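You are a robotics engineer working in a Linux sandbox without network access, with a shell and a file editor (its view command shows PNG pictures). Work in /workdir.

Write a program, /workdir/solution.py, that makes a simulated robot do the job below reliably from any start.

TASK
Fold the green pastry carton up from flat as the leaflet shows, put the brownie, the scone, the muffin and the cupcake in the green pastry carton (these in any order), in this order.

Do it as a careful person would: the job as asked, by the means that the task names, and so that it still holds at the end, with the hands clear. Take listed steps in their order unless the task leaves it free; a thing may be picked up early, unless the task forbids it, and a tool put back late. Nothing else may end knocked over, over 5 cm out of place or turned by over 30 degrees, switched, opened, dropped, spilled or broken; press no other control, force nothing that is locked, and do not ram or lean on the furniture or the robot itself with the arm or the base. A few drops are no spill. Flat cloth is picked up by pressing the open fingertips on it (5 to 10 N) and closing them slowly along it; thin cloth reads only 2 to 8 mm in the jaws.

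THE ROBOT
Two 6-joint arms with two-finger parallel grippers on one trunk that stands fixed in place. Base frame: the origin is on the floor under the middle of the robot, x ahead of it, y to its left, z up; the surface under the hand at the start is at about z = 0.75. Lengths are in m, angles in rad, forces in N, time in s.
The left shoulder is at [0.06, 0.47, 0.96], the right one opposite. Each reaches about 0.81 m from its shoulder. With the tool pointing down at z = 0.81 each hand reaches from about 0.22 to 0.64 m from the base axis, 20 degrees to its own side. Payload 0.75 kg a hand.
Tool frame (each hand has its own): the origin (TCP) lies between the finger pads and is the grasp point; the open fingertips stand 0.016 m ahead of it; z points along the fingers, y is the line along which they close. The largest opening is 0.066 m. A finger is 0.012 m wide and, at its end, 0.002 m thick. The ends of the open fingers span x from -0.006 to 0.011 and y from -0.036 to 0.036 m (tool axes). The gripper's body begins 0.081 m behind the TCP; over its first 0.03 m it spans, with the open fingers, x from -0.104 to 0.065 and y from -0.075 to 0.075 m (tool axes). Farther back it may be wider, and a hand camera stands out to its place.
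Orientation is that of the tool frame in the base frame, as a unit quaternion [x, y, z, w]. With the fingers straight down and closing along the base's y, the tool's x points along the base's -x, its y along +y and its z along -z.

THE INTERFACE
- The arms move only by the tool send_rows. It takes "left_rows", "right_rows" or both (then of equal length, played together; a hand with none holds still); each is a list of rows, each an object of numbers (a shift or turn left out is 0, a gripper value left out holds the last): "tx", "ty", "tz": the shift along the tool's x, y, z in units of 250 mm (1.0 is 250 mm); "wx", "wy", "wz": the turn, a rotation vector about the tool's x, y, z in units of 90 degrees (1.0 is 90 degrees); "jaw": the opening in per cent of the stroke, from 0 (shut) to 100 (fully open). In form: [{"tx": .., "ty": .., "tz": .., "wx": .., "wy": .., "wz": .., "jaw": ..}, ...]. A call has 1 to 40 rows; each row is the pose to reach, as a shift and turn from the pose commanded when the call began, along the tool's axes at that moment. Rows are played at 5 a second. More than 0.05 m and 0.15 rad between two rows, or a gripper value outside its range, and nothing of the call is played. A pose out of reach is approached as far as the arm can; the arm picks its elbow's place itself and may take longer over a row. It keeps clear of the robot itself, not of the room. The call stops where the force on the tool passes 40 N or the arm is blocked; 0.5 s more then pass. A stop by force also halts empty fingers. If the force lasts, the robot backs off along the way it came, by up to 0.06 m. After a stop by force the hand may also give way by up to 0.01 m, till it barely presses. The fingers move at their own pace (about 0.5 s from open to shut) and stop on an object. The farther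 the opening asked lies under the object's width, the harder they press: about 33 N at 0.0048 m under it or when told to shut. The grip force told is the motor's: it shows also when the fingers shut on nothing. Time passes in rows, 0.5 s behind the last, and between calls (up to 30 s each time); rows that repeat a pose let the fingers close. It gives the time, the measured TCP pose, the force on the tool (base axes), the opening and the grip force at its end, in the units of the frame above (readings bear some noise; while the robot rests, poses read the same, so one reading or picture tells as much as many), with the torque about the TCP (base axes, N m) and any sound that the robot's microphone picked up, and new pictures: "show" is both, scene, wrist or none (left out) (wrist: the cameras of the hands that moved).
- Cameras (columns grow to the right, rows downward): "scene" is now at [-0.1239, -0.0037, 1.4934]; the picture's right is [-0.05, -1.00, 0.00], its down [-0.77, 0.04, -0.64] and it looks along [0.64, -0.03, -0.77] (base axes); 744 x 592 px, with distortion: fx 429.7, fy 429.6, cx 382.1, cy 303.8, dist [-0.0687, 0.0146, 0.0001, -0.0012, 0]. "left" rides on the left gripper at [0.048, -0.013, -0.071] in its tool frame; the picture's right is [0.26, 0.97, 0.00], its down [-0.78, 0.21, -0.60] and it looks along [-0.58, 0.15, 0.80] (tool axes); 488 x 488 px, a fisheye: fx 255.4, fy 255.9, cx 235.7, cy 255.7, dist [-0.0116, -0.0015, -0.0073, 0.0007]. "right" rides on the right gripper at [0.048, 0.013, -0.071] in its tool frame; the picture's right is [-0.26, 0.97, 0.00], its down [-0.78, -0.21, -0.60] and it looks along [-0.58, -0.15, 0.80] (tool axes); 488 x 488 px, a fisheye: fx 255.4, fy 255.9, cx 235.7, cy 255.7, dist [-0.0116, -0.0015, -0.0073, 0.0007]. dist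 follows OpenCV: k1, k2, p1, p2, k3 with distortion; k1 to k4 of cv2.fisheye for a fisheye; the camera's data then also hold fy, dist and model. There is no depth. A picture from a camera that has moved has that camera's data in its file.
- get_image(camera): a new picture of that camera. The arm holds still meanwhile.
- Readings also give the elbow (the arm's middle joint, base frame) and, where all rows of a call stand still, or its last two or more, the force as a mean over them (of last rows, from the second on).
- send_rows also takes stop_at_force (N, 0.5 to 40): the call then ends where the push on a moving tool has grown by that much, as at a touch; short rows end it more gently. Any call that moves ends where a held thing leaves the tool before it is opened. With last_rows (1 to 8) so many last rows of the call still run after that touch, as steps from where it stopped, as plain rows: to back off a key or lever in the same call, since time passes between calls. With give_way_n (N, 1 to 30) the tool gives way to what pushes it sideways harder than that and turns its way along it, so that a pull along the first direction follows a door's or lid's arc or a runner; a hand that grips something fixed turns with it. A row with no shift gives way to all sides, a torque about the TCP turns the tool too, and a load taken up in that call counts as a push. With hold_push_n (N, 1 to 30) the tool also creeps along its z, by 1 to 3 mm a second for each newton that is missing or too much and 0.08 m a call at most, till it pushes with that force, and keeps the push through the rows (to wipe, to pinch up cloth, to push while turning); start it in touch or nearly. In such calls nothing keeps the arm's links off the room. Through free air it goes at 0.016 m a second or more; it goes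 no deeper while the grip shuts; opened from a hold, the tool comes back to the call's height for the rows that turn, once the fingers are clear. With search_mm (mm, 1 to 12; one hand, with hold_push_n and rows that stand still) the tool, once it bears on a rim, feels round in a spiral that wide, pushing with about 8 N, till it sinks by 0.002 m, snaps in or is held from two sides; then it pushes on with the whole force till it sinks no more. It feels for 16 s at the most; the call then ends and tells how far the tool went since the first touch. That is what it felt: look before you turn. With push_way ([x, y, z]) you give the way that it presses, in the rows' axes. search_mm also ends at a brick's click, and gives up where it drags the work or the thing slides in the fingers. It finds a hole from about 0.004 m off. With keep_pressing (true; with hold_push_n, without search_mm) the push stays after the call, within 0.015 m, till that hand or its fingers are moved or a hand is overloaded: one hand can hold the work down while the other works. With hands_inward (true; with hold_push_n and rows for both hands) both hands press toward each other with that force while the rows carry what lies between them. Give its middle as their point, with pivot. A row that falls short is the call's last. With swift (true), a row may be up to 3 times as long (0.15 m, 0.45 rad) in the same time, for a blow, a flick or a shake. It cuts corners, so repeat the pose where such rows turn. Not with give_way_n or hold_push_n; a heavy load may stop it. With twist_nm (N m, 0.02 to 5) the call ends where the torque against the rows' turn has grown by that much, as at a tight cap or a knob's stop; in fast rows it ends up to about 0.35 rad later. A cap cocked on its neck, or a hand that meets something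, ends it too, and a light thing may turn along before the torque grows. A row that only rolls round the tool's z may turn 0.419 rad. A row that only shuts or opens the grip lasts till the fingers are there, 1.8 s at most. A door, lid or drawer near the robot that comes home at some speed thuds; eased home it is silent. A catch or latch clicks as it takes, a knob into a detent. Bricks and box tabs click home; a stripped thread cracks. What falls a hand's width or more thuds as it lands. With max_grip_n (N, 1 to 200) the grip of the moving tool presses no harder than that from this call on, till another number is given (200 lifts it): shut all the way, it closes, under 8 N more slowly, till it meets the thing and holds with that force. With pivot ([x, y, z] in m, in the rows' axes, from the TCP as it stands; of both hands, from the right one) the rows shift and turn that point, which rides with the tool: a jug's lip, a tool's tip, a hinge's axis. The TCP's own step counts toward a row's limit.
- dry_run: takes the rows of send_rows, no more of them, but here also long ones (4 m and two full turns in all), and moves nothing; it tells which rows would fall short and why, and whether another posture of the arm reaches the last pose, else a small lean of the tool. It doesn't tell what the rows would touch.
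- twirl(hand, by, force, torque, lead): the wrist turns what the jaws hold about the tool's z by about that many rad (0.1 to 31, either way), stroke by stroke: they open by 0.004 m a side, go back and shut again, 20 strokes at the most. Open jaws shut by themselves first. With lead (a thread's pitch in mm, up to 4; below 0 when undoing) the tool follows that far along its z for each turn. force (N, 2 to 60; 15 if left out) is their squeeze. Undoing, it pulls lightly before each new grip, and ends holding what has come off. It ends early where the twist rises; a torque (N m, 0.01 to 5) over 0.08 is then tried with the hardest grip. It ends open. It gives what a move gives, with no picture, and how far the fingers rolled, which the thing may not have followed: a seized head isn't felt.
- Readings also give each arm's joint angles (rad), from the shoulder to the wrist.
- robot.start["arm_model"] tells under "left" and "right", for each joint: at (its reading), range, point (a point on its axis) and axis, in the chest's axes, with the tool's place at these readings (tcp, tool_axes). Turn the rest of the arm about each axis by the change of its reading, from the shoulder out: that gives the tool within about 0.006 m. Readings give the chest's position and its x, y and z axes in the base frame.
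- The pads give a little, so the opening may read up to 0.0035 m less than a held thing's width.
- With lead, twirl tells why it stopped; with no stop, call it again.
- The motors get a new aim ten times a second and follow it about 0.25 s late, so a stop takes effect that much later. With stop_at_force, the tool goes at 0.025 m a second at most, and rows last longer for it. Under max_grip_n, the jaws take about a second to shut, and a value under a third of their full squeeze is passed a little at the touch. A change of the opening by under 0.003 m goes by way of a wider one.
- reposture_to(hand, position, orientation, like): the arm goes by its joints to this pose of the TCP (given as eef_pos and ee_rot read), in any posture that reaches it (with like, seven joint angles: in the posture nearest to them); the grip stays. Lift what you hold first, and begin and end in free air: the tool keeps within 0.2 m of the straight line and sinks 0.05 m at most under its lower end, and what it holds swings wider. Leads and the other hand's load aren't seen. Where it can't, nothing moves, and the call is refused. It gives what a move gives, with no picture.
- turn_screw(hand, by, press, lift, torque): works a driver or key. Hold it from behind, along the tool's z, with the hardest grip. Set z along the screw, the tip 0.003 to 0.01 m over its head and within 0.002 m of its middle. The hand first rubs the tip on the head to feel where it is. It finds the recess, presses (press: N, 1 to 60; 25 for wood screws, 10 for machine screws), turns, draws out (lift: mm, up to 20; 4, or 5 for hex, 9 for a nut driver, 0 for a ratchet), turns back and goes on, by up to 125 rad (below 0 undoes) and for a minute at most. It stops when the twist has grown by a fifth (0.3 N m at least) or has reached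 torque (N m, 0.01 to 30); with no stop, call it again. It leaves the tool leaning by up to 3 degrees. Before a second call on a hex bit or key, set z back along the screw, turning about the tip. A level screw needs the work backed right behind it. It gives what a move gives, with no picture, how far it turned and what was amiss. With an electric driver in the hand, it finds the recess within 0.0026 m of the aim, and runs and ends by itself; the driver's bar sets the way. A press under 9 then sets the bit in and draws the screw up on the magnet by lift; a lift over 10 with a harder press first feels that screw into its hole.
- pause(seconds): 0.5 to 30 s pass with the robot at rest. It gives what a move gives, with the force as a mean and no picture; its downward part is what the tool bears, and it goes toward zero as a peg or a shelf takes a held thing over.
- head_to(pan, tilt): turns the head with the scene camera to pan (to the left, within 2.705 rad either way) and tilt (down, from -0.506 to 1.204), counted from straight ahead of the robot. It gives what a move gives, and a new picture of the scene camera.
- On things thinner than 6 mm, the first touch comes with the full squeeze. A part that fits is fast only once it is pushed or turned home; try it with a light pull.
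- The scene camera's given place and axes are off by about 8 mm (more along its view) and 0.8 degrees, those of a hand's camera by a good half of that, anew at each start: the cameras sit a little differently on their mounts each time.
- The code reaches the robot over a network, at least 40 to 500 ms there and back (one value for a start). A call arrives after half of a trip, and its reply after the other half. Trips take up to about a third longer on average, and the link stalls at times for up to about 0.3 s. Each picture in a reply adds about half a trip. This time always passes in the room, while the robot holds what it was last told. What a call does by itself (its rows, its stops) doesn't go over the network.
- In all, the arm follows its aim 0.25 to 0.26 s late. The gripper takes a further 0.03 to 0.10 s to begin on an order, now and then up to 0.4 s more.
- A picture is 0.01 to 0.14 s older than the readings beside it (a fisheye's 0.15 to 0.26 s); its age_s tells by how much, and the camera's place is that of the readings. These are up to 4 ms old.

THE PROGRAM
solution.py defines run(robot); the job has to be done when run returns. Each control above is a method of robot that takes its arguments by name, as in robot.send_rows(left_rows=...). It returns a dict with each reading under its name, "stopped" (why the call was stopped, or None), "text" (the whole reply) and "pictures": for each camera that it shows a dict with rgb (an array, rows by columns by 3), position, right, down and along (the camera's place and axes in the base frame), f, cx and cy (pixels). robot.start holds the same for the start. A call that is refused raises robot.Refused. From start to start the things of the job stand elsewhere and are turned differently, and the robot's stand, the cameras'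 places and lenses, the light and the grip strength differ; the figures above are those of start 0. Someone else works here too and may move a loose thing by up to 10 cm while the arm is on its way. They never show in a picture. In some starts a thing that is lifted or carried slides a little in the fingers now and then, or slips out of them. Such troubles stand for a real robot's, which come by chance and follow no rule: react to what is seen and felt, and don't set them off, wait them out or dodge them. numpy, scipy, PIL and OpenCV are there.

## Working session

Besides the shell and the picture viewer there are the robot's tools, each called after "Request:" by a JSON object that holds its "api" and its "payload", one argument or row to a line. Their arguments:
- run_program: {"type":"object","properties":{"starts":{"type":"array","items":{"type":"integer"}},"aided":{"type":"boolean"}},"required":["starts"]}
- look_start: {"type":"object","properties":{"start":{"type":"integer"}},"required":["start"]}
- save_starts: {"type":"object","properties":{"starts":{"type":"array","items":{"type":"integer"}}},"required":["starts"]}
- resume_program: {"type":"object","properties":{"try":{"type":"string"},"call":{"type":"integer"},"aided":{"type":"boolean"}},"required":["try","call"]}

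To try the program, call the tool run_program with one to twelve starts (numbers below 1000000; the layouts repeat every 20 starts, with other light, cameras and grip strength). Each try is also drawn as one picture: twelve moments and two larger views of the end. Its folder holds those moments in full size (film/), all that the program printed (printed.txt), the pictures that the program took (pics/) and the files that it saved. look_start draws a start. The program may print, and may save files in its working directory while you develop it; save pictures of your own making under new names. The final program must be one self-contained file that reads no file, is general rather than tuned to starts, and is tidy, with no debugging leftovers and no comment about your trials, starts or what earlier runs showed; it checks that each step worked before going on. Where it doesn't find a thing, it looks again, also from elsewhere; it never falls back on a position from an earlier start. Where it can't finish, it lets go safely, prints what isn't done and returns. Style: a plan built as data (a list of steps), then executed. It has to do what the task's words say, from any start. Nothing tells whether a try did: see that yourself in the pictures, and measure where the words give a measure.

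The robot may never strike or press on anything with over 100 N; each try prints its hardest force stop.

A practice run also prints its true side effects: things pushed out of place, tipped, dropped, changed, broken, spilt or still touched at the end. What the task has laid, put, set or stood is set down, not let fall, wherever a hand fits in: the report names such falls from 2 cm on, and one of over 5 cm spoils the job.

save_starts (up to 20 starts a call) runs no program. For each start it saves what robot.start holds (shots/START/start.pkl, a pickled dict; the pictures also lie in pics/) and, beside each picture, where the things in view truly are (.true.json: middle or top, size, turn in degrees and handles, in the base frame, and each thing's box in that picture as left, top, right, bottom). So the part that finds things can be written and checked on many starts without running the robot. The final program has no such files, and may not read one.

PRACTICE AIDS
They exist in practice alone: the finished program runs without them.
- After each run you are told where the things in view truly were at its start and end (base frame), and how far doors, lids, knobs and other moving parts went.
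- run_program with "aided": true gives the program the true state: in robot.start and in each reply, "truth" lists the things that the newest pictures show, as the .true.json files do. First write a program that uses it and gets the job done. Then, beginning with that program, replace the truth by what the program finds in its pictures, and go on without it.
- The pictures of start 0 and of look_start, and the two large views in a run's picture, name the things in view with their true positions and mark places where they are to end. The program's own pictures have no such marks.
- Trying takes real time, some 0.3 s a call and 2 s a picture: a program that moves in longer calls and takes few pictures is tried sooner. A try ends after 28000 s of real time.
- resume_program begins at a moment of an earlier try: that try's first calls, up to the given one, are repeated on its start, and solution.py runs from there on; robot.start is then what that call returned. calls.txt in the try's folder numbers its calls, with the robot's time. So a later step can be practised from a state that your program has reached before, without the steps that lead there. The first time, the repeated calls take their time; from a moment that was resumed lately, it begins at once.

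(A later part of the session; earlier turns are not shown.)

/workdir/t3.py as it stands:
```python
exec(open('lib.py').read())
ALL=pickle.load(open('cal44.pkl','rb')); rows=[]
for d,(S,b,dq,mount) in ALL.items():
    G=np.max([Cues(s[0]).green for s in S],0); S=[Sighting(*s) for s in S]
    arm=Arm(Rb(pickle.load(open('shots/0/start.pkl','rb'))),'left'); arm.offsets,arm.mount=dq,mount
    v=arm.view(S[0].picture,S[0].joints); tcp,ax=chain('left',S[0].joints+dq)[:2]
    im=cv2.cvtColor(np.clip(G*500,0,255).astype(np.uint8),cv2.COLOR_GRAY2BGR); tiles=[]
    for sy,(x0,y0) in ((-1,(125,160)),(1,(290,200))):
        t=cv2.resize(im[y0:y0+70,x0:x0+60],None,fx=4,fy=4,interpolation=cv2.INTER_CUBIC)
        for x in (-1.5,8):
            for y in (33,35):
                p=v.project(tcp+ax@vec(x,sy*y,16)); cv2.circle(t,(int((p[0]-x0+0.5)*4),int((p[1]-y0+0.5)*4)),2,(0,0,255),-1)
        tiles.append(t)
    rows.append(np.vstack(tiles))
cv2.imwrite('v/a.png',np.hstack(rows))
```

```bash
cd /workdir; cat src/g_job.py; cat src/c_carton.py
```

```text
# ------------------------------------------------------------------ the job

BASE = Frame()
PARKED = {side: Way(vec(330, 520 * sign, 300 if side == "left" else 260), DOWN) for side, sign in SIDE.items()}
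CAMERA_SEAT, CAMERA_LOOK = vec(45, -13, -87), vec(-0.32, 0.08, 0.89)
# Turn of the tool, direction and size of its lean, and the camera's distance.
CALIBRATION_VIEWS = ((0, 0, 0, 230), (0, 0, -20, 210), (-60, 90, 25, 220), (-120, 0, 0, 210), (-90, 0, 25, 200),
                     (-90, 90, -25, 210), (-155, 0, 0, 220), (0, 90, 20, 190), (60, 0, -10, 210), (0, 0, 0, 180))


class Unfinished(Exception):
    """A step of the plan cannot be done."""


class Job:
    """The robot, and what it knows of the table and the carton."""

    def __init__(self, robot):
        self.robot = robot
        self.arms = {side: Arm(robot, side) for side in SIDE}
        self.arm = self.arms["left"]
        self.carton, self.angles, self.room = None, dict.fromkeys(PANELS, 0.0), None
        self.viewed, self.latched = None, set()

    def park(self, side):
        self.arms[side].reposture(BASE, PARKED[side])

    def find_flat(self):
        """The blank in a picture of the scene camera, with the arms out of the way."""
        for side in ("right", "left"):
            self.park(side)
        for pan, tilt in ((0.0, 0.7), (0.35, 0.8), (-0.2, 0.9)):
            picture = self.robot.head_to(pan=pan, tilt=tilt)["pictures"]["scene"]
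            view, cues = View(picture), Cues(picture)
            blank, score = find_blank(view, cues, Frame(380, 200), (160, 240), range(-60, 61, 3))
            if score > 0.55:
                return view, cues, blank
        raise Unfinished("the flat carton is not to be seen")

    def calibrate_left(self):
        """Looks at the flat blank from many sides, which tells where the fingertips truly are."""
        arm, sightings = self.arm, []
        for yaw, azimuth, lean, distance in CALIBRATION_VIEWS:
            axes = turn(np.cross(heading(azimuth), UP), lean) @ turn(UP, yaw) @ DOWN
            place = -axes @ (CAMERA_LOOK / np.linalg.norm(CAMERA_LOOK) * distance + CAMERA_SEAT)
            frame = Frame(self.carton.x, self.carton.y)
            way = self.room.fit_in(frame, Way(vec(*place[:2], max(place[2], 104)), axes, STROKE))
            try:
                arm.hurry(frame, way, hold=2, show="wrist")
            except Halt:
                continue
            picture = arm.reply["pictures"]["left"]
            cues, view = Cues(picture, "left"), arm.view(picture, arm.joints)
            for reach, turns in ((60, 12), (140, 36)):
                blank, score = find_blank(view, cues, self.carton, (reach, reach), range(-turns, turns + 1, 3))
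                placed, fitted = place_camera(view, cues, blank)
                if fitted > 0.5:
                    sightings.append(Sighting(picture, arm.joints, blank.from_base(placed.place), blank.axes.T @ placed.axes))
                    self.carton = calibrate(arm, sightings, blank)[0]
                    break
        if len(sightings) < 5:
            raise Unfinished("the hand's camera does not see the flat carton well")

    def look(self, su, sv):
        """Looks down on one side of the carton and brings what is known of it up to date."""
        if self.viewed == (su, sv):
            return
        facing = {(BACK, 0): -180, (FRONT, 0): 0, (0, LEFT): -90, (0, RIGHT): 90}[su, sv]
        for share in (1, 0.9, 0.8, 0.7, 0.5):
            axes = turn(UP, facing * share) @ DOWN
            way = self.room.fit_in(self.carton, Way(vec(85 * su, 130 * sv, 200) - axes @ CAMERA_SEAT, axes, STROKE))
            joints = self.arm.joints_for(self.carton, way)
            if joints is not None and -0.6 < joints[5] * np.sign(-facing) < 2.8:
                break
        self.arm.hurry(self.carton, way, hold=2, show="wrist", grip=FULL_GRIP)
        self.measure(self.arm.reply["pictures"]["left"], su, sv)
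        self.viewed = su, sv

    def card(self):
        return [panel_corners(list(self.angles.values()))]

    def slack(self, stroke, frame=None):
        return self.room.slack(frame or self.carton, stroke.envelope(), (0, 0))[0]

    def perform(self, stroke):
        self.viewed = None
        return stroke.perform(self.arm, self.carton)

    def make_room(self, strokes, insist):
        """Returns the stroke that has the most room, or slides the carton to where one has and returns None."""
        strokes = strokes + [replace(stroke, pitch=pitch) for stroke in strokes for pitch in (14, -14)
                             if isinstance(stroke, Lever) and stroke.roll_to > 25]
        best = max(strokes, key=lambda stroke: min(self.slack(stroke), 25) - 0.9 * abs(getattr(stroke, "pitch", 0)))
        walls = [su for su in (FRONT, BACK) if self.angles["wall", su] > 50]
        on_table = self.carton.x - 80 > self.room.back - Room.DEPTH
        if self.slack(best) > (-8 if insist else 2) and (insist or on_table and (not walls or abs(self.carton.yaw) < 12)):
            return best
        frame = Frame(self.carton.x, self.carton.y, 0 if walls else self.carton.yaw)
        options = [self.room.best_shift(frame, stroke.envelope(), 30, self.card()) for stroke in strokes]
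        shift, slack = max(options, key=lambda option: min(option[1], 12) - 0.05 * np.linalg.norm(option[0]))
        if np.linalg.norm(shift) < 6 and abs(frame.yaw - self.carton.yaw) < 4:
            return best
        self.slide(Frame(frame.x + shift[0], frame.y + shift[1], frame.yaw))
        return None

    def slide(self, target):
        """Moves the carton by a wall that stands, or else by its floor."""
        carries = [Carry(target, su, self.angles["wall", su]) for su in (FRONT, BACK) if self.angles["wall", su] > 50]
        carries = [(min(self.slack(carry), self.slack(carry, target), 10), carry) for carry in carries]
        slack, stroke = max(carries, key=lambda pair: pair[0], default=(-100, None))
        if slack < -8:
            target = Frame(target.x, target.y, self.carton.yaw)
            stroke = Drag(target)
        if self.perform(stroke):
            self.carton = target


# ------------------------------------------------------------------- steps

NAMES = {(BACK, 0): "back", (FRONT, 0): "front", (0, LEFT): "left", (0, RIGHT): "right"}


class Survey:
    text = "find the flat carton"

    def carry_out(self, job):
        view, cues, seen = job.find_flat()
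        job.carton, job.room = seen, find_room(view, cues, seen)
        job.calibrate_left()
        if np.linalg.norm(job.carton.origin - seen.origin) > 35:
            view, cues, seen = job.find_flat()
        room, (dx, dy, _) = find_room(view, cues, seen), job.carton.origin - seen.origin
        way = Way(vec(0, 0, 50), DOWN)
        read = chain("left", job.arm.joints_for(job.carton, way))
        job.room = Room(room.back + dx, room.left + dy, room.right + dy, job.carton.x - (read[0] + read[1] @ TIP)[0])


class Fold:
    """Looks, and strokes again, until a flap stands as it should."""

    tries = 10

    def carry_out(self, job):
        slides = tries = 0
        while True:
            job.look(*self.side)
            if self.done(job.angles, job, tries):
                return
            if tries == self.tries or slides > 4:
                raise Unfinished("the flap does not stay up")
            stroke = job.make_room(self.strokes(job.angles, tries), insist=slides > 2)
            if stroke is None:
                slides += 1
            else:
                self.perform(job, stroke)
                slides, tries = 0, tries + 1

    def perform(self, job, stroke):
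        job.perform(stroke)


class RaiseWall(Fold):
    """A flat wall is first lifted by one of its ears, whose crease is the weaker."""

    tries = 14

    def __init__(self, su):
        self.su, self.side, self.text = su, (su, 0), f"raise the {NAMES[su, 0]} wall"

    def done(self, angles, job, tries):
        return angles["wall", self.su] > 84

    def strokes(self, angles, tries):
        su, azimuth, wall = self.su, 90 - 90 * self.su, angles["wall", self.su]
        if 9 <= wall < 40:
            return [Scissor((su * WALL_HINGE, 0), azimuth, WALL, wall)]
        if wall >= 40:
            gap = min(45, 62 - WALL * cos(wall))
            fold_to = np.interp(gap, (20, 30, 35, 40, 43), (122, 140, 150, 156, 162)) + 0.3 * max(0, wall - 74)
            return [Lever((su * WALL_HINGE, 0), azimuth, gap, WALL, wall, 34, fold_to, push=17, spare=3.5, chunk=11)]
        ears = {sv: angles["ear", su, sv] for sv in (LEFT, RIGHT)}
        if max(ears.values()) < 12:
            return [Lever((su * 77, sv * EAR_HINGE), 90 * sv, 5, 57, max(ear, 0) * (wall < 3), 40, grip=5, chunk=18,
                          hover=30) for sv, ear in ears.items()]
        return [Lever((su * WALL_HINGE, sv * (EAR_HINGE + 23 * cos(ear))), azimuth, 21, math.hypot(39, 21 * sin(ear)),
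                      atan2(21 * sin(ear), 39) + wall, 35, push=18, hover=35, chunk=18)
                for sv, ear in ears.items() if ear >= 12]


class FoldEar(Fold):
    tries = 4

    def __init__(self, su, sv):
        self.su, self.sv, self.side = su, sv, (0, sv)
        self.text = f"fold in the {NAMES[0, sv]} {NAMES[su, 0]} ear"

    def done(self, angles, job, tries):
        return angles["ear", self.su, self.sv] > (68 if tries < 3 else 60)

    def strokes(self, angles, tries):
        return [EarSweep(self.su, self.sv)]


def crease_of(angles, sv):
    return angles["top", sv] + angles["inner", sv]


class CreaseInner(Fold):
    def __init__(self, sv):
        self.sv, self.side, self.text = sv, (0, sv), f"crease the {NAMES[0, sv]} inner wall"

    def done(self, angles, job, tries):
        return crease_of(angles, self.sv) > (68 if tries < 5 else 60)

    def strokes(self, angles, tries):
        sv, crease = self.sv, crease_of(angles, self.sv)
        hinge = (0, sv * (OUTER_HINGE + OUTER + TOP))
        if crease < 12:
            return [Lever(hinge, 90 * sv, 21, INNER, crease, 36, grip=5, chunk=16, hover=45)]
        return [Lever(hinge, 90 * sv, min(32, 61 - 42 * cos(crease)), 42, crease, 28 if crease < 40 else 17, 152, 17,
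                      grip=5, spare=6)]


class RaiseOuter(Fold):
    def __init__(self, sv):
        self.sv, self.side, self.text = sv, (0, sv), f"raise the {NAMES[0, sv]} end wall"

    def done(self, angles, job, tries):
        return angles["outer", self.sv] > (54 if tries < 5 else 48)

    def strokes(self, angles, tries):
        sv, outer = self.sv, angles["outer", self.sv]
        hinge, length = (0, sv * OUTER_HINGE), 47.3
        if outer < 10:
            return [Lever(hinge, 90 * sv, 7, length, outer, 36, grip=7, spare=11, hover=60)]
        gap = min(30, 61 - length * cos(outer))
        return [Lever(hinge, 90 * sv, gap, length, outer, 34, 103 + 0.3 * (gap - 15), grip=7, hover=60, chunk=11)]


class StandWall(Fold):
    """Folding an ear leaves its wall leaning outward, and the ear too far from the middle."""

    tries = 3

    def __init__(self, su, sv):
        self.su, self.side, self.text = su, (0, sv), f"stand the {NAMES[su, 0]} wall upright"

    def done(self, angles, job, tries):
        return angles["wall", self.su] > (85 if tries < 2 else 78)

    def strokes(self, angles, tries):
        su = self.su
        return [Lever((su * WALL_HINGE, 0), 90 - 90 * su, 22, WALL, angles["wall", su], 6, 91 + 8 * tries, push=11, spare=8)]


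class RollEnd(Fold):
    tries = 2

    def __init__(self, sv):
        self.sv, self.side, self.text = sv, (0, sv), f"roll the {NAMES[0, sv]} end over and lock it"

    def done(self, angles, job, tries):
        return self.sv in job.latched and crease_of(angles, self.sv) > 165

    def strokes(self, angles, tries):
        return [RollOver(self.sv, angles["outer", self.sv], crease_of(angles, self.sv))]

    def perform(self, job, stroke):
        job.perform(stroke)
        if "click" in job.arm.heard:
            job.latched.add(self.sv)


PLAN = [
    Survey(),
    RaiseWall(BACK), RaiseWall(FRONT),
    FoldEar(BACK, LEFT), FoldEar(FRONT, LEFT), FoldEar(BACK, RIGHT), FoldEar(FRONT, RIGHT),
    CreaseInner(RIGHT), RaiseOuter(RIGHT), StandWall(BACK, RIGHT), StandWall(FRONT, RIGHT), RollEnd(RIGHT),
    CreaseInner(LEFT), RaiseOuter(LEFT), StandWall(BACK, LEFT), StandWall(FRONT, LEFT), RollEnd(LEFT),
]

# ------------------------------------------------------------ carton model
# Carton frame: u toward the back wall, v toward the left end, z up from the table.

CARD = 1.5
WALL_HINGE, EAR_HINGE, OUTER_HINGE = 61.0, 98.5, 100.8
WALL, OUTER, TOP, INNER = 42.2, 42.2, 4.6, 40.7
BACK, FRONT, LEFT, RIGHT = 1, -1, 1, -1

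# A panel's outline runs counter-clockwise, as (along its hinge, away from it).
# Each side of it is a fold, a plain edge, or a cut edge that shows the card's tan flutes.
Panel = namedtuple("Panel", "parent origin along out outline sides")


def trapezium(root, tip, length):
    return [(-root, 0), (root, 0), (tip, length), (-tip, length)]


def carton_panels():
    panels = {}
    for su in (BACK, FRONT):
        panels["wall", su] = Panel(None, vec(su * WALL_HINGE, 0, CARD / 2), -su * EY, su * EX,
                                   trapezium(EAR_HINGE, EAR_HINGE, WALL), "ffcf")
        for sv in (LEFT, RIGHT):
            way = -su * sv
            outline = [(-way * h, s) for h, s in ((2.2, 0), (41, 0), (38, 33.5), (24.5, 57), (7, 57), (2.2, 53))]
            panels["ear", su, sv] = Panel(
                ("wall", su), vec(way * EAR_HINGE, 0, 0), -way * EY, way * EX,
                outline if way < 0 else [outline[1], outline[0]] + outline[:1:-1], "fccccc")
    for sv in (LEFT, RIGHT):
        panels["outer", sv] = Panel(None, vec(0, sv * OUTER_HINGE, CARD / 2), sv * EX, sv * EY,
                                    trapezium(61.7, 61.7, OUTER), "fpfp")
        panels["top", sv] = Panel(("outer", sv), vec(0, OUTER, 0), EX, EY, trapezium(59, 59, TOP), "fpfp")
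        panels["inner", sv] = Panel(("top", sv), vec(0, TOP, 0), EX, EY, trapezium(59, 56, INNER), "fpcp")
    return panels


PANELS = carton_panels()
HINGE = {name: index for index, name in enumerate(PANELS)}
SLOTS = [[(su * a, sv * b) for a, b in ((19.5, 94.1), (19.5, 98.2), (45.2, 98.2), (45.2, 94.1))][::su * sv]
         for su in (1, -1) for sv in (1, -1)]


def panel_poses(angles):
    """Origin and axes (along, out, inner side) of each panel, for an array of sets of hinge angles."""
    angles = np.atleast_2d(angles) * DEG
    poses = {None: (np.zeros((len(angles), 3)), np.broadcast_to(np.eye(3), (len(angles), 3, 3)))}
    for (name, panel), angle in zip(PANELS.items(), angles.T):
        origin, axes = poses[panel.parent]
        c, s = np.cos(angle)[:, None], np.sin(angle)[:, None]
        own = np.stack([panel.along + 0 * c, c * panel.out + s * UP, c * UP - s * panel.out], -1)
        poses[name] = origin + axes @ panel.origin, axes @ own
    return poses



def panel_corners(angles):
    """The corners of all panels at one set of hinge angles."""
    poses = panel_poses(angles)
    return np.concatenate([poses[name][0] + np.array(panel.outline) @ poses[name][1][0, :, :2].T
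                           for name, panel in PANELS.items()])
```

```bash
cd /workdir; cat src/a_core.py src/b_arm.py
```

```text
"""Folds the flat pastry carton and packs the four pastries into it.

Lengths are in mm and angles in degrees, except for joint angles (rad).
"""
import math
import re
from collections import namedtuple
from dataclasses import dataclass, replace

import cv2
import numpy as np
from scipy.optimize import least_squares
from scipy.spatial.transform import Rotation

# ---------------------------------------------------------------- geometry

DEG = math.pi / 180
TABLE = 750.0
EX, EY, UP = np.eye(3)
DOWN = np.diag([-1.0, 1.0, -1.0])


def sin(angle):
    return math.sin(angle * DEG)


def cos(angle):
    return math.cos(angle * DEG)


def atan2(y, x):
    return math.atan2(y, x) / DEG


def vec(*values):
    return np.array(values, float)


def heading(angle):
    return vec(cos(angle), sin(angle), 0)


def wrap(angle, period=360):
    return (angle + period / 2) % period - period / 2


def spin(vector):
    """Rotation matrix of a rotation vector (rad)."""
    return cv2.Rodrigues(np.asarray(vector, float))[0]


def spin_of(matrix):
    return Rotation.from_matrix(matrix).as_rotvec()


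def turn(axis, angle):
    return spin(np.asarray(axis, float) * (angle * DEG))


class Frame:
    """A frame that lies on the table: x, y and its turn about the vertical."""

    def __init__(self, x=0.0, y=0.0, yaw=0.0):
        self.x, self.y, self.yaw = float(x), float(y), float(yaw)
        self.origin = vec(x, y, TABLE)
        self.axes = turn(UP, yaw)

    def to_base(self, points):
        return np.asarray(points, float) @ self.axes.T + self.origin

    def from_base(self, points):
        return (np.asarray(points, float) - self.origin) @ self.axes

    def moved(self, u=0.0, v=0.0, yaw=0.0):
        return Frame(*self.to_base(vec(u, v, 0))[:2], self.yaw + yaw)


class View:
    """A picture with its lens and the place of its camera."""

    def __init__(self, picture, place=None, axes=None):
        self.picture = picture
        self.rgb = picture["rgb"]
        self.fisheye = picture["model"] == "fisheye"
        self.focus = vec(picture["f"], picture["fy"])
        self.middle = vec(picture["cx"], picture["cy"])
        self.dist = np.asarray(picture["dist"], float)
        self.place = np.asarray(picture["position"], float) * 1000 if place is None else place
        if axes is None:
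            told = np.array([picture[name] for name in ("right", "down", "along")], float).T
            axes = Rotation.from_matrix(told).as_matrix()
        self.axes = axes

    def shifted(self, change):
        """The same picture, its camera moved (mm) and turned (rad) by six numbers."""
        return View(self.picture, self.place + change[:3], spin(change[3:]) @ self.axes)

    def project(self, points):
        x, y, z = np.moveaxis((np.asarray(points, float) - self.place) @ self.axes, -1, 0)
        k = self.dist
        if self.fisheye:
            radius = np.hypot(x, y) + 1e-9
            angle = np.arctan2(radius, z)
            s = np.minimum(angle * angle, 2.0)
            scale = angle * (1 + s * (k[0] + s * (k[1] + s * (k[2] + s * k[3])))) / radius
            x, y = x * scale, y * scale
        else:
            z = np.maximum(z, 1.0)
            a, b = x / z, y / z
            s = a * a + b * b
            scale = 1 + s * (k[0] + s * (k[1] + s * k[4]))
            x = a * scale + 2 * k[2] * a * b + k[3] * (s + 2 * a * a)
            y = b * scale + 2 * k[3] * a * b + k[2] * (s + 2 * b * b)
        return np.stack([x, y], -1) * self.focus + self.middle

    def shows(self, pixels, border=4):
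        height, width = self.rgb.shape[:2]
        inside = ((pixels >= border) & (pixels < vec(width, height) - 1 - border)).all(-1)
        if self.fisheye:
            inside &= np.linalg.norm(pixels - self.middle, axis=-1) < 1.06 * self.focus[0]
        return inside


def sample(image, pixels):
    """Values of an image at an array of pixel positions."""
    flat = np.asarray(pixels, np.float32).reshape(-1, 2)
    padded = np.zeros((len(flat) // 1024 + 1, 1024, 2), np.float32)
    padded.reshape(-1, 2)[:len(flat)] = flat
    values = cv2.remap(image, padded, None, cv2.INTER_LINEAR, borderMode=cv2.BORDER_REPLICATE)
    return values.reshape((-1,) + image.shape[2:])[:len(flat)].reshape(pixels.shape[:-1] + image.shape[2:])


# -------------------------------------------------------------- kinematics

SIDE = {"left": 1, "right": -1}
UPPER_ARM, KINK, FOREARM, HAND = math.hypot(60, 300), math.atan2(60, 300), 300.0, 200.0
FLANGE_TO_TOOL = turn(EY, -90) @ DOWN
TIP = vec(3, 0, 16)
STROKE = 66.0


def shoulder(side):
    return vec(60, 470 * SIDE[side], 960)


def chain(side, q):
    """TCP, tool axes, and a point on each joint's axis with its direction."""
    a = spin(UP * q[0])
    b = a @ spin(EY * q[1])
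    c = b @ spin(EY * (q[2] - math.pi / 2))
    d = c @ spin(EX * q[3])
    e = d @ spin(EY * q[4])
    f = e @ spin(EX * q[5])
    root = shoulder(side)
    elbow = root + b @ vec(60, 0, 300)
    wrist = elbow + c[:, 0] * FOREARM
    return (wrist + f[:, 0] * HAND, f @ FLANGE_TO_TOOL, np.array([root, root, elbow, wrist, wrist, wrist]),
            np.array([UP, a[:, 1], a[:, 1], c[:, 0], d[:, 1], e[:, 0]]))


def solve(side, tcp, axes):
    """Joint angles for a pose of the TCP, or None where the arm cannot take it."""
    w = tcp - HAND * axes[:, 2] - shoulder(side)
    span = np.linalg.norm(w)
    if not 100 < span < UPPER_ARM + FOREARM - 1:
        return None
    q1 = math.atan2(w[1], w[0])
    q2 = (math.atan2(math.hypot(w[0], w[1]), w[2]) - KINK
          - math.acos((UPPER_ARM ** 2 + span ** 2 - FOREARM ** 2) / (2 * UPPER_ARM * span)))
    q3 = math.pi + KINK - math.acos((UPPER_ARM ** 2 + FOREARM ** 2 - span ** 2) / (2 * UPPER_ARM * FOREARM))
    m = (spin(UP * q1) @ spin(EY * (q2 + q3 - math.pi / 2))).T @ axes @ FLANGE_TO_TOOL.T
    q = vec(q1, q2, q3, math.atan2(m[1, 0], -m[2, 0]), math.acos(np.clip(m[0, 0], -1, 1)), math.atan2(m[0, 1], m[0, 2]))
    return q if q[1] < 1.2 and q[2] > 0.3 and 0.15 < q[4] < 2.18 and max(abs(q[3]), abs(q[5])) < 3.03 else None


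def between(start, end, step, step_turn):
    """Evenly spaced poses from just after start up to end."""
    swing = spin_of(start[1].T @ end[1])
    count = max(1, math.ceil(max(np.linalg.norm(end[0] - start[0]) / step, np.linalg.norm(swing) / step_turn)))
    return [(start[0] + (end[0] - start[0]) * k, start[1] @ spin(swing * k)) for k in np.arange(1, count + 1) / count]


# --------------------------------------------------------------------- arm

Way = namedtuple("Way", "place axes gap push at", defaults=(None, 0.0, None))
Way.__doc__ = "Point midway between the fingertips, tool axes, opening, and a downward push (N) at a point."


class Halt(Exception):
    """A move ended early or could not be made."""


class Arm:
    """Moves the true fingertips, allowing for joint offsets, joint friction and joint softness."""

    SLACK = vec(5.5, 9.5, 7.5, 2.5, 2.0, 4.0) * 1e-3
    STIFFNESS = vec(55, 240, 227, 10.4, 40, 11) * 1e3

    def __init__(self, robot, side):
        self.robot, self.side, self.reply = robot, side, robot.start
        self.offsets, self.mount, self.tip = np.zeros(6), np.zeros(6), TIP.copy()
        self.bias, self.drift = np.zeros(6), np.zeros(6)
        self.heard = ""
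        self.resume()

    def resume(self):
        """Goes on from where the arm stands, as the robot does after a stop."""
        self.aim, self.jaw = self.joints, None
        self.command = (np.asarray(self.reply[self.side + "_eef_pos"], float) * 1000,
                        Rotation.from_quat(self.reply[self.side + "_ee_rot"]).as_matrix())
        self.drift = np.zeros(6)

    @property
    def joints(self):
        q, mirror = self.reply[self.side + "_joint angles"], -SIDE[self.side]
        return vec(mirror * q[0], q[1], q[3], mirror * q[4], q[5], mirror * q[6])

    @property
    def width(self):
        return self.reply[self.side + "_width"] * 1000

    @property
    def force(self):
        return np.asarray(self.reply[self.side + "_contact_force"], float)

    def pose(self, frame, joints=None):
        """Fingertips and tool axes in a frame, as read or at the given joint readings."""
        tcp, axes = chain(self.side, (self.joints if joints is None else joints) + self.offsets)[:2]
        return frame.from_base(tcp + axes @ self.tip), frame.axes.T @ axes

    def lower_finger(self, frame):
        """The lower of the two fingertips, and the direction from it to the other."""
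        place, axes = self.pose(frame)
        across = axes[:, 1] * (1 if axes[2, 1] >= 0 else -1)
        return place - across * self.width / 2, across

    def touches(self, frame, height):
        """Corrects the fingers' length, now that the lower one is known to stand at a height."""
        error = self.lower_finger(frame)[0][2] - height
        if abs(error) < 6:
            self.tip[2] = np.clip(self.tip[2] + 0.7 * error, TIP[2] - 6, TIP[2] + 6)

    def goal(self, frame):
        return self.pose(frame, self.aim)

    def joints_for(self, frame, way):
        axes = frame.axes @ way.axes
        q = solve(self.side, frame.to_base(way.place) - axes @ self.tip, axes)
        return None if q is None else q - self.offsets

    def view(self, picture, joints, offsets=None, mount=None):
        """A picture of the hand's camera, placed by the calibrated arm."""
        offsets = self.offsets if offsets is None else offsets
        mount = self.mount if mount is None else mount
        told = View(picture)
        read_tcp, read_axes = chain(self.side, joints)[:2]
        tcp, axes = chain(self.side, joints + offsets)[:2]
        seat = read_axes.T @ (told.place - read_tcp) + mount[:3]
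        return View(picture, tcp + axes @ seat, axes @ spin(mount[3:]) @ read_axes.T @ told.axes)

    def _commands(self, frame, ways):
        """The poses to command so that the arm goes through the ways and presses as they ask."""
        aim, drift, commands = self.aim, self.drift, []
        for way in ways:
            q = self.joints_for(frame, way)
            if q is None:
                raise Halt("out of reach")
            drift, aim = np.clip(drift + (q - aim) / 0.002, -1, 1), q
            share = 1 - 0.55 * min(1, abs(way.push) / 12)
            q = q - self.bias + drift * self.SLACK * vec(1, share, share, 1, 1, 1)
            if way.push:
                points, axes = chain(self.side, aim + self.offsets)[2:]
                at = frame.to_base(way.place if way.at is None else way.at)
                q = q - way.push * np.cross(axes, at - points)[:, 2] / self.STIFFNESS
            commands.append(chain(self.side, q)[:2])
        return commands, aim, drift

    def _row(self, pose, gap):
        place, axes = self.command
        values = [*axes.T @ (pose[0] - place) / 250, *spin_of(axes.T @ pose[1]) / (math.pi / 2)]
        row = dict(zip(("tx", "ty", "tz", "wx", "wy", "wz"), map(float, values)))
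        if gap is not None:
            jaw = float(np.clip(gap / STROKE * 100, 0, 100))
            jaw = 0.0 if jaw < 4.9 else jaw
            if self.jaw is None or abs(jaw - self.jaw) >= 4.9:
                self.jaw = jaw
            row["jaw"] = self.jaw
        return row

    def follow(self, frame, ways, grip=None, show=None, swift=False, **options):
        """Plays the ways, one row each. Raises Halt where the robot stops."""
        commands, aim, drift = self._commands(frame, ways)
        scale = 3 if swift else 1
        steps, last = [], self.command
        for index, (pose, way) in enumerate(zip(commands, ways)):
            steps += [(part, way.gap, index) for part in between(last, pose, 46 * scale, 0.14 * scale)]
            last = pose
        if grip is not None:
            options["max_grip_n"] = grip
        if swift:
            options["swift"] = True
        for first in range(0, len(steps), 40):
            part = steps[first:first + 40]
            if show and first + 40 >= len(steps):
                options["show"] = show
            options[self.side + "_rows"] = [self._row(pose, gap) for pose, gap, _ in part]
            try:
                self.reply = self.robot.send_rows(**options)
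            except self.robot.Refused as refusal:
                raise Halt(str(refusal))
            text = self.reply["text"]
            self.heard += " ".join(re.findall(r"heard: (.*)", text)) + " "
            stop = self.reply["stopped"] or ("out of reach" if "out of reach" in text else None)
            if stop:
                self.resume()
                row = re.search(r"row (\d+)", stop)
                done = part[min(int(row.group(1)), len(part)) - 1][2] if row else 0
                if "left the tool" in stop and all(way.push < 5 for way in ways):
                    return self.follow(frame, ways[done:], grip, show, swift)
                raise Halt(stop)
            self.command = part[-1][0]
        self.aim, self.drift = aim, drift

    def move(self, frame, place, axes=None, gap=None, step=35, hold=0, learn=True, **options):
        """Goes in a straight line, and learns how far off the joints come to rest."""
        start = self.goal(frame)
        poses = between(start, (np.asarray(place, float), start[1] if axes is None else axes), step, 0.13)
        self.follow(frame, [Way(*pose, gap) for pose in poses + poses[-1:] * hold], **options)
        if learn:
            self.learn()

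    def hurry(self, frame, way, hold=0, **options):
        """Goes swiftly through free air, slowing toward the end, by way of the wrist's own range of turn."""
        start, end = self.aim, self.joints_for(frame, way)
        if end is None:
            raise Halt("out of reach")
        first = self.goal(frame)[0]
        count = 2 + math.ceil(max(np.linalg.norm(way.place - first) / 70, np.abs(end - start).max() / 0.36))
        ways = []
        for k in np.sin(np.arange(1, count + 1) / count * math.pi / 2):
            axes = self.pose(frame, start + (end - start) * k)[1]
            ways.append(Way(first + (way.place - first) * k, axes, way.gap))
        self.follow(frame, ways + ways[-1:] * hold, swift=True, **options)
        self.learn()

    def learn(self):
        self.bias = self.bias + 0.6 * (self.joints - self.aim)

    def reposture(self, frame, way):
        """Goes by the joints, which also makes the commanded pose known exactly."""
        q = self.joints_for(frame, way)
        if q is None:
            raise Halt("out of reach")
        tcp, axes = chain(self.side, q)[:2]
        mirror = -SIDE[self.side]
        like = [mirror * q[0], q[1], 0.0, q[2], mirror * q[3], q[4], mirror * q[5]]
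        try:
            self.reply = self.robot.reposture_to(
                hand=self.side, position=list(map(float, tcp / 1000)), like=list(map(float, like)),
                orientation=list(map(float, Rotation.from_matrix(axes).as_quat())))
        except self.robot.Refused as refusal:
            raise Halt(str(refusal))
        self.resume()
        if self.reply["stopped"]:
            raise Halt(self.reply["stopped"])
        self.aim, self.command, self.bias = q, (tcp, axes), np.zeros(6)
```

```bash
cd /workdir; cat src/dev.py; cat mod.py; cat /tmp/t3.py; cat s.sh g.sh
```

```text
# ---- development aids
import builtins, pickle, time, traceback, os
np.set_printoptions(suppress=True, linewidth=200, precision=1)
LOG = open('log.txt', 'w'); FINE = open('fine.txt', 'w')
def log(*a): builtins.print(*a, file=LOG, flush=True); fine(*a)
def fine(*a): builtins.print(*a, file=FINE, flush=True)
def things(r): return {x['name'].replace('green pastry ', ''): x for x in (r.get('truth') or [])}
def true_name(key):
    fb = {1: 'back', -1: 'front'}; lr = {1: 'left', -1: 'right'}
    if key[0] == 'wall': return 'carton %s wall' % fb[key[1]]
    if key[0] == 'ear': return 'carton %s %s ear' % (lr[key[2]], fb[key[1]])
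    return 'carton %s %s' % (lr[key[1]], {'outer': 'outer wall', 'top': 'wall top', 'inner': 'inner wall'}[key[0]])
def true_frame(T):
    c = T.get('carton')
    if c is None: return None
    P, Q = [vec(0, 0)], [np.array(c['centre'][:2]) * 1e3]; yaws = [wrap(c['yaw'] + 90, 180)]
    for key, p in ((('wall', 1), (61, 0)), (('wall', -1), (-61, 0)), (('outer', 1), (0, 100.8)), (('outer', -1), (0, -100.8))):
        t = T.get(true_name(key))
        if t: P.append(vec(*p)); Q.append(np.array(t['pivot'][:2]) * 1e3); yaws.append(wrap(atan2(t['axis'][1], t['axis'][0]) + 90 * (key[0] == 'wall'), 180))
    P, Q = np.array(P), np.array(Q)
    f = least_squares(lambda x: np.r_[((P @ turn(UP, x[2])[:2, :2].T + x[:2] - Q) / 0.3).ravel(), (np.array(yaws[:2]) - x[2]) / 0.3], [*Q[0], yaws[0]])
    return Frame(*f.x)
def show_angles(a):
    g = lambda *k: '/'.join('?' if a.get(x) is None else '%.0f' % a[x] for x in k)
    return 'W %s L e%s o%s R e%s o%s' % (g(('wall', 1), ('wall', -1)), *[s for sv in (1, -1) for s in (g(('ear', 1, sv), ('ear', -1, sv)), g(('outer', sv), ('top', sv), ('inner', sv)))])
class Spy:
    """wraps the robot: counts calls, logs"""
    def __init__(s, robot):
        s.robot = robot; s.start = robot.start; s.Refused = robot.Refused; s.calls = 0; s.last = robot.start; s.truth = things(robot.start); s.fresh = s.truth; s.t0 = time.time(); s.job = None; s.map = None
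    def angles(s, T=None):
        T = s.fresh if T is None else T
        return {k: T[true_name(k)]['now'] for k in PANELS if true_name(k) in T}
    def frame(s):
        f = true_frame(s.fresh)
        if f is None or s.map is None: return f
        t0, c0 = s.map
        return Frame(*c0.to_base(t0.from_base(f.origin))[:2], f.yaw + c0.yaw - t0.yaw)
    def __getattr__(s, name):
        def call(**k):
            s.calls += 1
            try: r = getattr(s.robot, name)(**k)
            except s.Refused as e: log('REFUSED', name, str(e)[:300]); raise
            if 'time_s' in r: s.last = r
            s.fresh = things(r); s.truth.update(s.fresh)
            extra = [l for l in r['text'].split('\n') if not (l.startswith(('left_', 'right_', 'time_s', 'chest', 'head', 'truth', 'stops so far')) or 'joints allow' in l)]
            if extra: (log if 'heard' in str(extra) or 'reach' in str(extra) else fine)('  TEXT #%d' % s.calls, [e[:160] for e in extra])
            j = s.job
            side = 'right' if 'right_rows' in k else 'left'
            if j and j.carton and name == 'send_rows':
                arm = j.arms[side]; old = arm.reply; arm.reply = r
                p, R = arm.pose(j.carton); w = arm.width; f = s.frame()
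                d = '' if f is None else 'c%.0f,%.0f,%.0f' % (*j.carton.from_base(f.origin)[:2], f.yaw - j.carton.yaw)
                fine('   #%d n%d t%.0f' % (s.calls, len(k[side + '_rows']), r['time_s']), p - R[:, 1] * w / 2, p + R[:, 1] * w / 2, 'w%.1f g%.0f F%s' % (w, r[side + '_gripper_force'], ','.join('%.0f' % x for x in arm.force)), show_angles(s.angles()), d)
                arm.reply = old
            return r
        return call
def brief(stroke):
    if isinstance(stroke, Lever): return 'Lever(%.0f,%.0f az%.0f gap%.0f a%.0f r%.0f f%s p%.0f)' % (*stroke.hinge, stroke.azimuth, stroke.gap, stroke.angle, stroke.roll_to, stroke.fold_to and round(stroke.fold_to), stroke.pitch)
    if hasattr(stroke, 'target'): return '%s(%.0f,%.0f,%.0f %s)' % (type(stroke).__name__, stroke.target.x, stroke.target.y, stroke.target.yaw, getattr(stroke, 'su', ''))
    return type(stroke).__name__
_perform = Job.perform
def perform(job, stroke):
    log(' #%d t%.0f' % (job.robot.calls, job.robot.last['time_s']), brief(stroke), 'slack %.0f' % job.slack(stroke))
    job.last_stroke = brief(stroke)
    return _perform(job, stroke)
_init = Halt.__init__
def halt_init(self, *a): _init(self, *a); log('  HALT', str(a[0])[:60])
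Halt.__init__ = halt_init
Job.perform = perform
def save_state(job, tag, **more):
    spy = job.robot
    state = dict(calls=spy.calls, carton=(job.carton.x, job.carton.y, job.carton.yaw), angles=dict(job.angles), room=(job.room.back, job.room.left, job.room.right, job.room.near), latched=set(job.latched),
                 arms={k: {n: getattr(a, n) for n in ('offsets', 'tip', 'mount', 'bias', 'drift', 'aim', 'jaw', 'command')} for k, a in job.arms.items()},
                 map=spy.map and [(f.x, f.y, f.yaw) for f in spy.map], truth=spy.fresh, known=dict(spy.truth), stroke=getattr(job, 'last_stroke', None), **more)
    pickle.dump(state, open('%s_%04d.pkl' % (tag, spy.calls), 'wb'))
def aided_measure(job, picture, su, sv):
    spy = job.robot; before = dict(carton=(job.carton.x, job.carton.y, job.carton.yaw), angles=dict(job.angles))
    f = spy.frame()
    if f is not None: job.carton = f
    job.angles.update(spy.angles())
    log('    at %.0f,%.0f,%.0f' % (job.carton.x, job.carton.y, job.carton.yaw), show_angles(spy.angles()), 'tip%.1f' % job.arm.tip[2])
    save_state(job, 'look', picture=picture, joints=job.arm.joints, side=(su, sv), before=before)
Job.measure = aided_measure
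def dev_run(robot, steps, job=None):
    spy = job.robot if job else Spy(robot)
    job = spy.job = job or Job(spy)
    for step in steps:
        log('==', step.text, '#%d t%.0f real %.0f' % (spy.calls, spy.last['time_s'], time.time() - spy.t0))
        try: step.carry_out(job)
        except (Unfinished, Halt) as e: log('FAILED', repr(e)); break
        except Exception: log(traceback.format_exc()); break
        if isinstance(step, Survey):
            f = true_frame(spy.fresh)
            if f: spy.map = (f, job.carton)
            log('  cal', job.arm.offsets / DEG, job.arm.mount[:3], 'carton %.1f %.1f %.1f' % (job.carton.x, job.carton.y, job.carton.yaw), f and 'true %.1f %.1f %.1f' % (f.x, f.y, f.yaw), 'room %.0f %.0f %.0f %.0f' % (job.room.back, job.room.left, job.room.right, job.room.near))
    log('end #%d t%.0f real %.0f' % (spy.calls, spy.last['time_s'], time.time() - spy.t0))
def resumed(robot):
    import base64
    s = pickle.loads(base64.b64decode(STATE)); spy = Spy(robot); spy.calls = s['calls']; job = spy.job = Job(spy)
    spy.truth.update(s['known']); spy.fresh = s['truth']
    spy.map = s['map'] and tuple(Frame(*f) for f in s['map'])
    job.carton, job.angles, job.room, job.latched, job.viewed = Frame(*s['carton']), s['angles'], Room(*s['room']), s['latched'], s.get('side')
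    for k, a in s['arms'].items():
        for n, v in a.items(): setattr(job.arms[k], n, v)
    return job
def go_on(robot, steps): dev_run(robot, steps, resumed(robot))
# runs the program's strokes on my own MuJoCo stand-in:  from mod import *
import os,glob,sys,types
import sim2
os.makedirs('/tmp/mod%d'%os.getpid(),exist_ok=True); os.chdir('/tmp/mod%d'%os.getpid())
exec(''.join(open(f).read() for f in sorted(glob.glob('/workdir/src/[a-p]_*.py')))+open('/workdir/src/dev.py').read())
def setup(sets,pose=(360,140,0),err=(0,0,0),verbose=False,**P):
    global fine,log
    fine=(lambda *a: print(re.sub(r'\s+',' ',' '.join(map(str,a))).replace('[ ','[').replace(' ]',']'),'|',rob.contacts())) if verbose else (lambda *a: None)
    log=fine
    rob=sim2.Fake({true_name(k)[7:]:v for k,v in sets.items()},(pose[0]/1e3,pose[1]/1e3,pose[2]),**P)
    spy=Spy(rob); job=spy.job=Job(spy); job.carton=Frame(*pose).moved(*err); job.angles.update(spy.angles()); job.room=Room(600,600,-400)
    return rob,spy,job
import sys; sys.path.insert(0,'/workdir')
from mod import *
def case(outer,crease,ear=80,wall=87,**k):
    sets={('wall',1):wall/0.92,('wall',-1):wall/0.92,('outer',-1):outer/0.92,('top',-1):3,('inner',-1):(crease-3)/0.92}
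    sets.update({('ear',a,b):ear/0.92 for a in (1,-1) for b in (1,-1)})
    return sets
if __name__=='__main__':
    rob,spy,job=setup(case(float(sys.argv[1]),float(sys.argv[2])),pose=(340,220,0),verbose=True,mt=0.5)
    a=spy.angles(); job.perform(RollOver(-1,a['outer',-1],crease_of(a,-1)))
# compact summary of a run's log: s.sh 047_start2 [first line]
python3 - "$@" <<'P'
import sys,re
L=open('/workdir/runs/%s/log.txt'%sys.argv[1]).read().split('\n'); step=''; out=[]; cur=''
for l in L[int(sys.argv[2]) if len(sys.argv)>2 else 0:]:
    if l.startswith('=='):
        step=l; out.append(l); continue
    m=re.match(r'\s+at (\S+) W (\S+) L e(\S+) o(\S+) R e(\S+) o(\S+)(.*)',l)
    if m:
        c,w,le,lo,re_,ro,rest=m.groups()
        t=('W%s e%s %s'%(w,le,re_) if 'back wall' in step or 'front wall' in step else 'W%s e%s o%s'%((w,le,lo) if 'left' in step else (w,re_,ro)))
        out[-1]+=' -> %s %s%s'%(c,t.replace('-0','0'),rest if '-t' in sys.argv else ''); continue
    if l.startswith(('  HALT','  TEXT')): out[-1]+=' ['+re.sub(r'left hand: out of reach, approached as far as the arm can: |stopped in |\(left hand\): the |stops so far.*?N','',l.strip())[:70]+']'; continue
    l=re.sub(r' t\d+','',l).replace('Lever','').replace(' fNone','').replace(' p0','').replace('slack ','s')
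    out.append(re.sub(r' az-?\d+','',l))
print('\n'.join(out))
P
# g.sh run from to [w|L|R] : fine log, only calls in touch, shortened
sh /workdir/f.sh $1 $2 $3 220 | grep -v "^ at\|TEXT.*stops so far" | sed -E 's/ t[0-9]+ / /' | case ${4:-w} in w) sed -E 's/ L e([^ ]+) o[^ ]+ R e([^ ]+) o[^ ]+/ e\1 \2/';; L) sed -E 's/ L e/ e/; s/ R e[^ ]+ o[^ ]+//';; R) sed -E 's/ L e[^ ]+ o[^ ]+ R e/ e/';; esac | cut -c1-150
```

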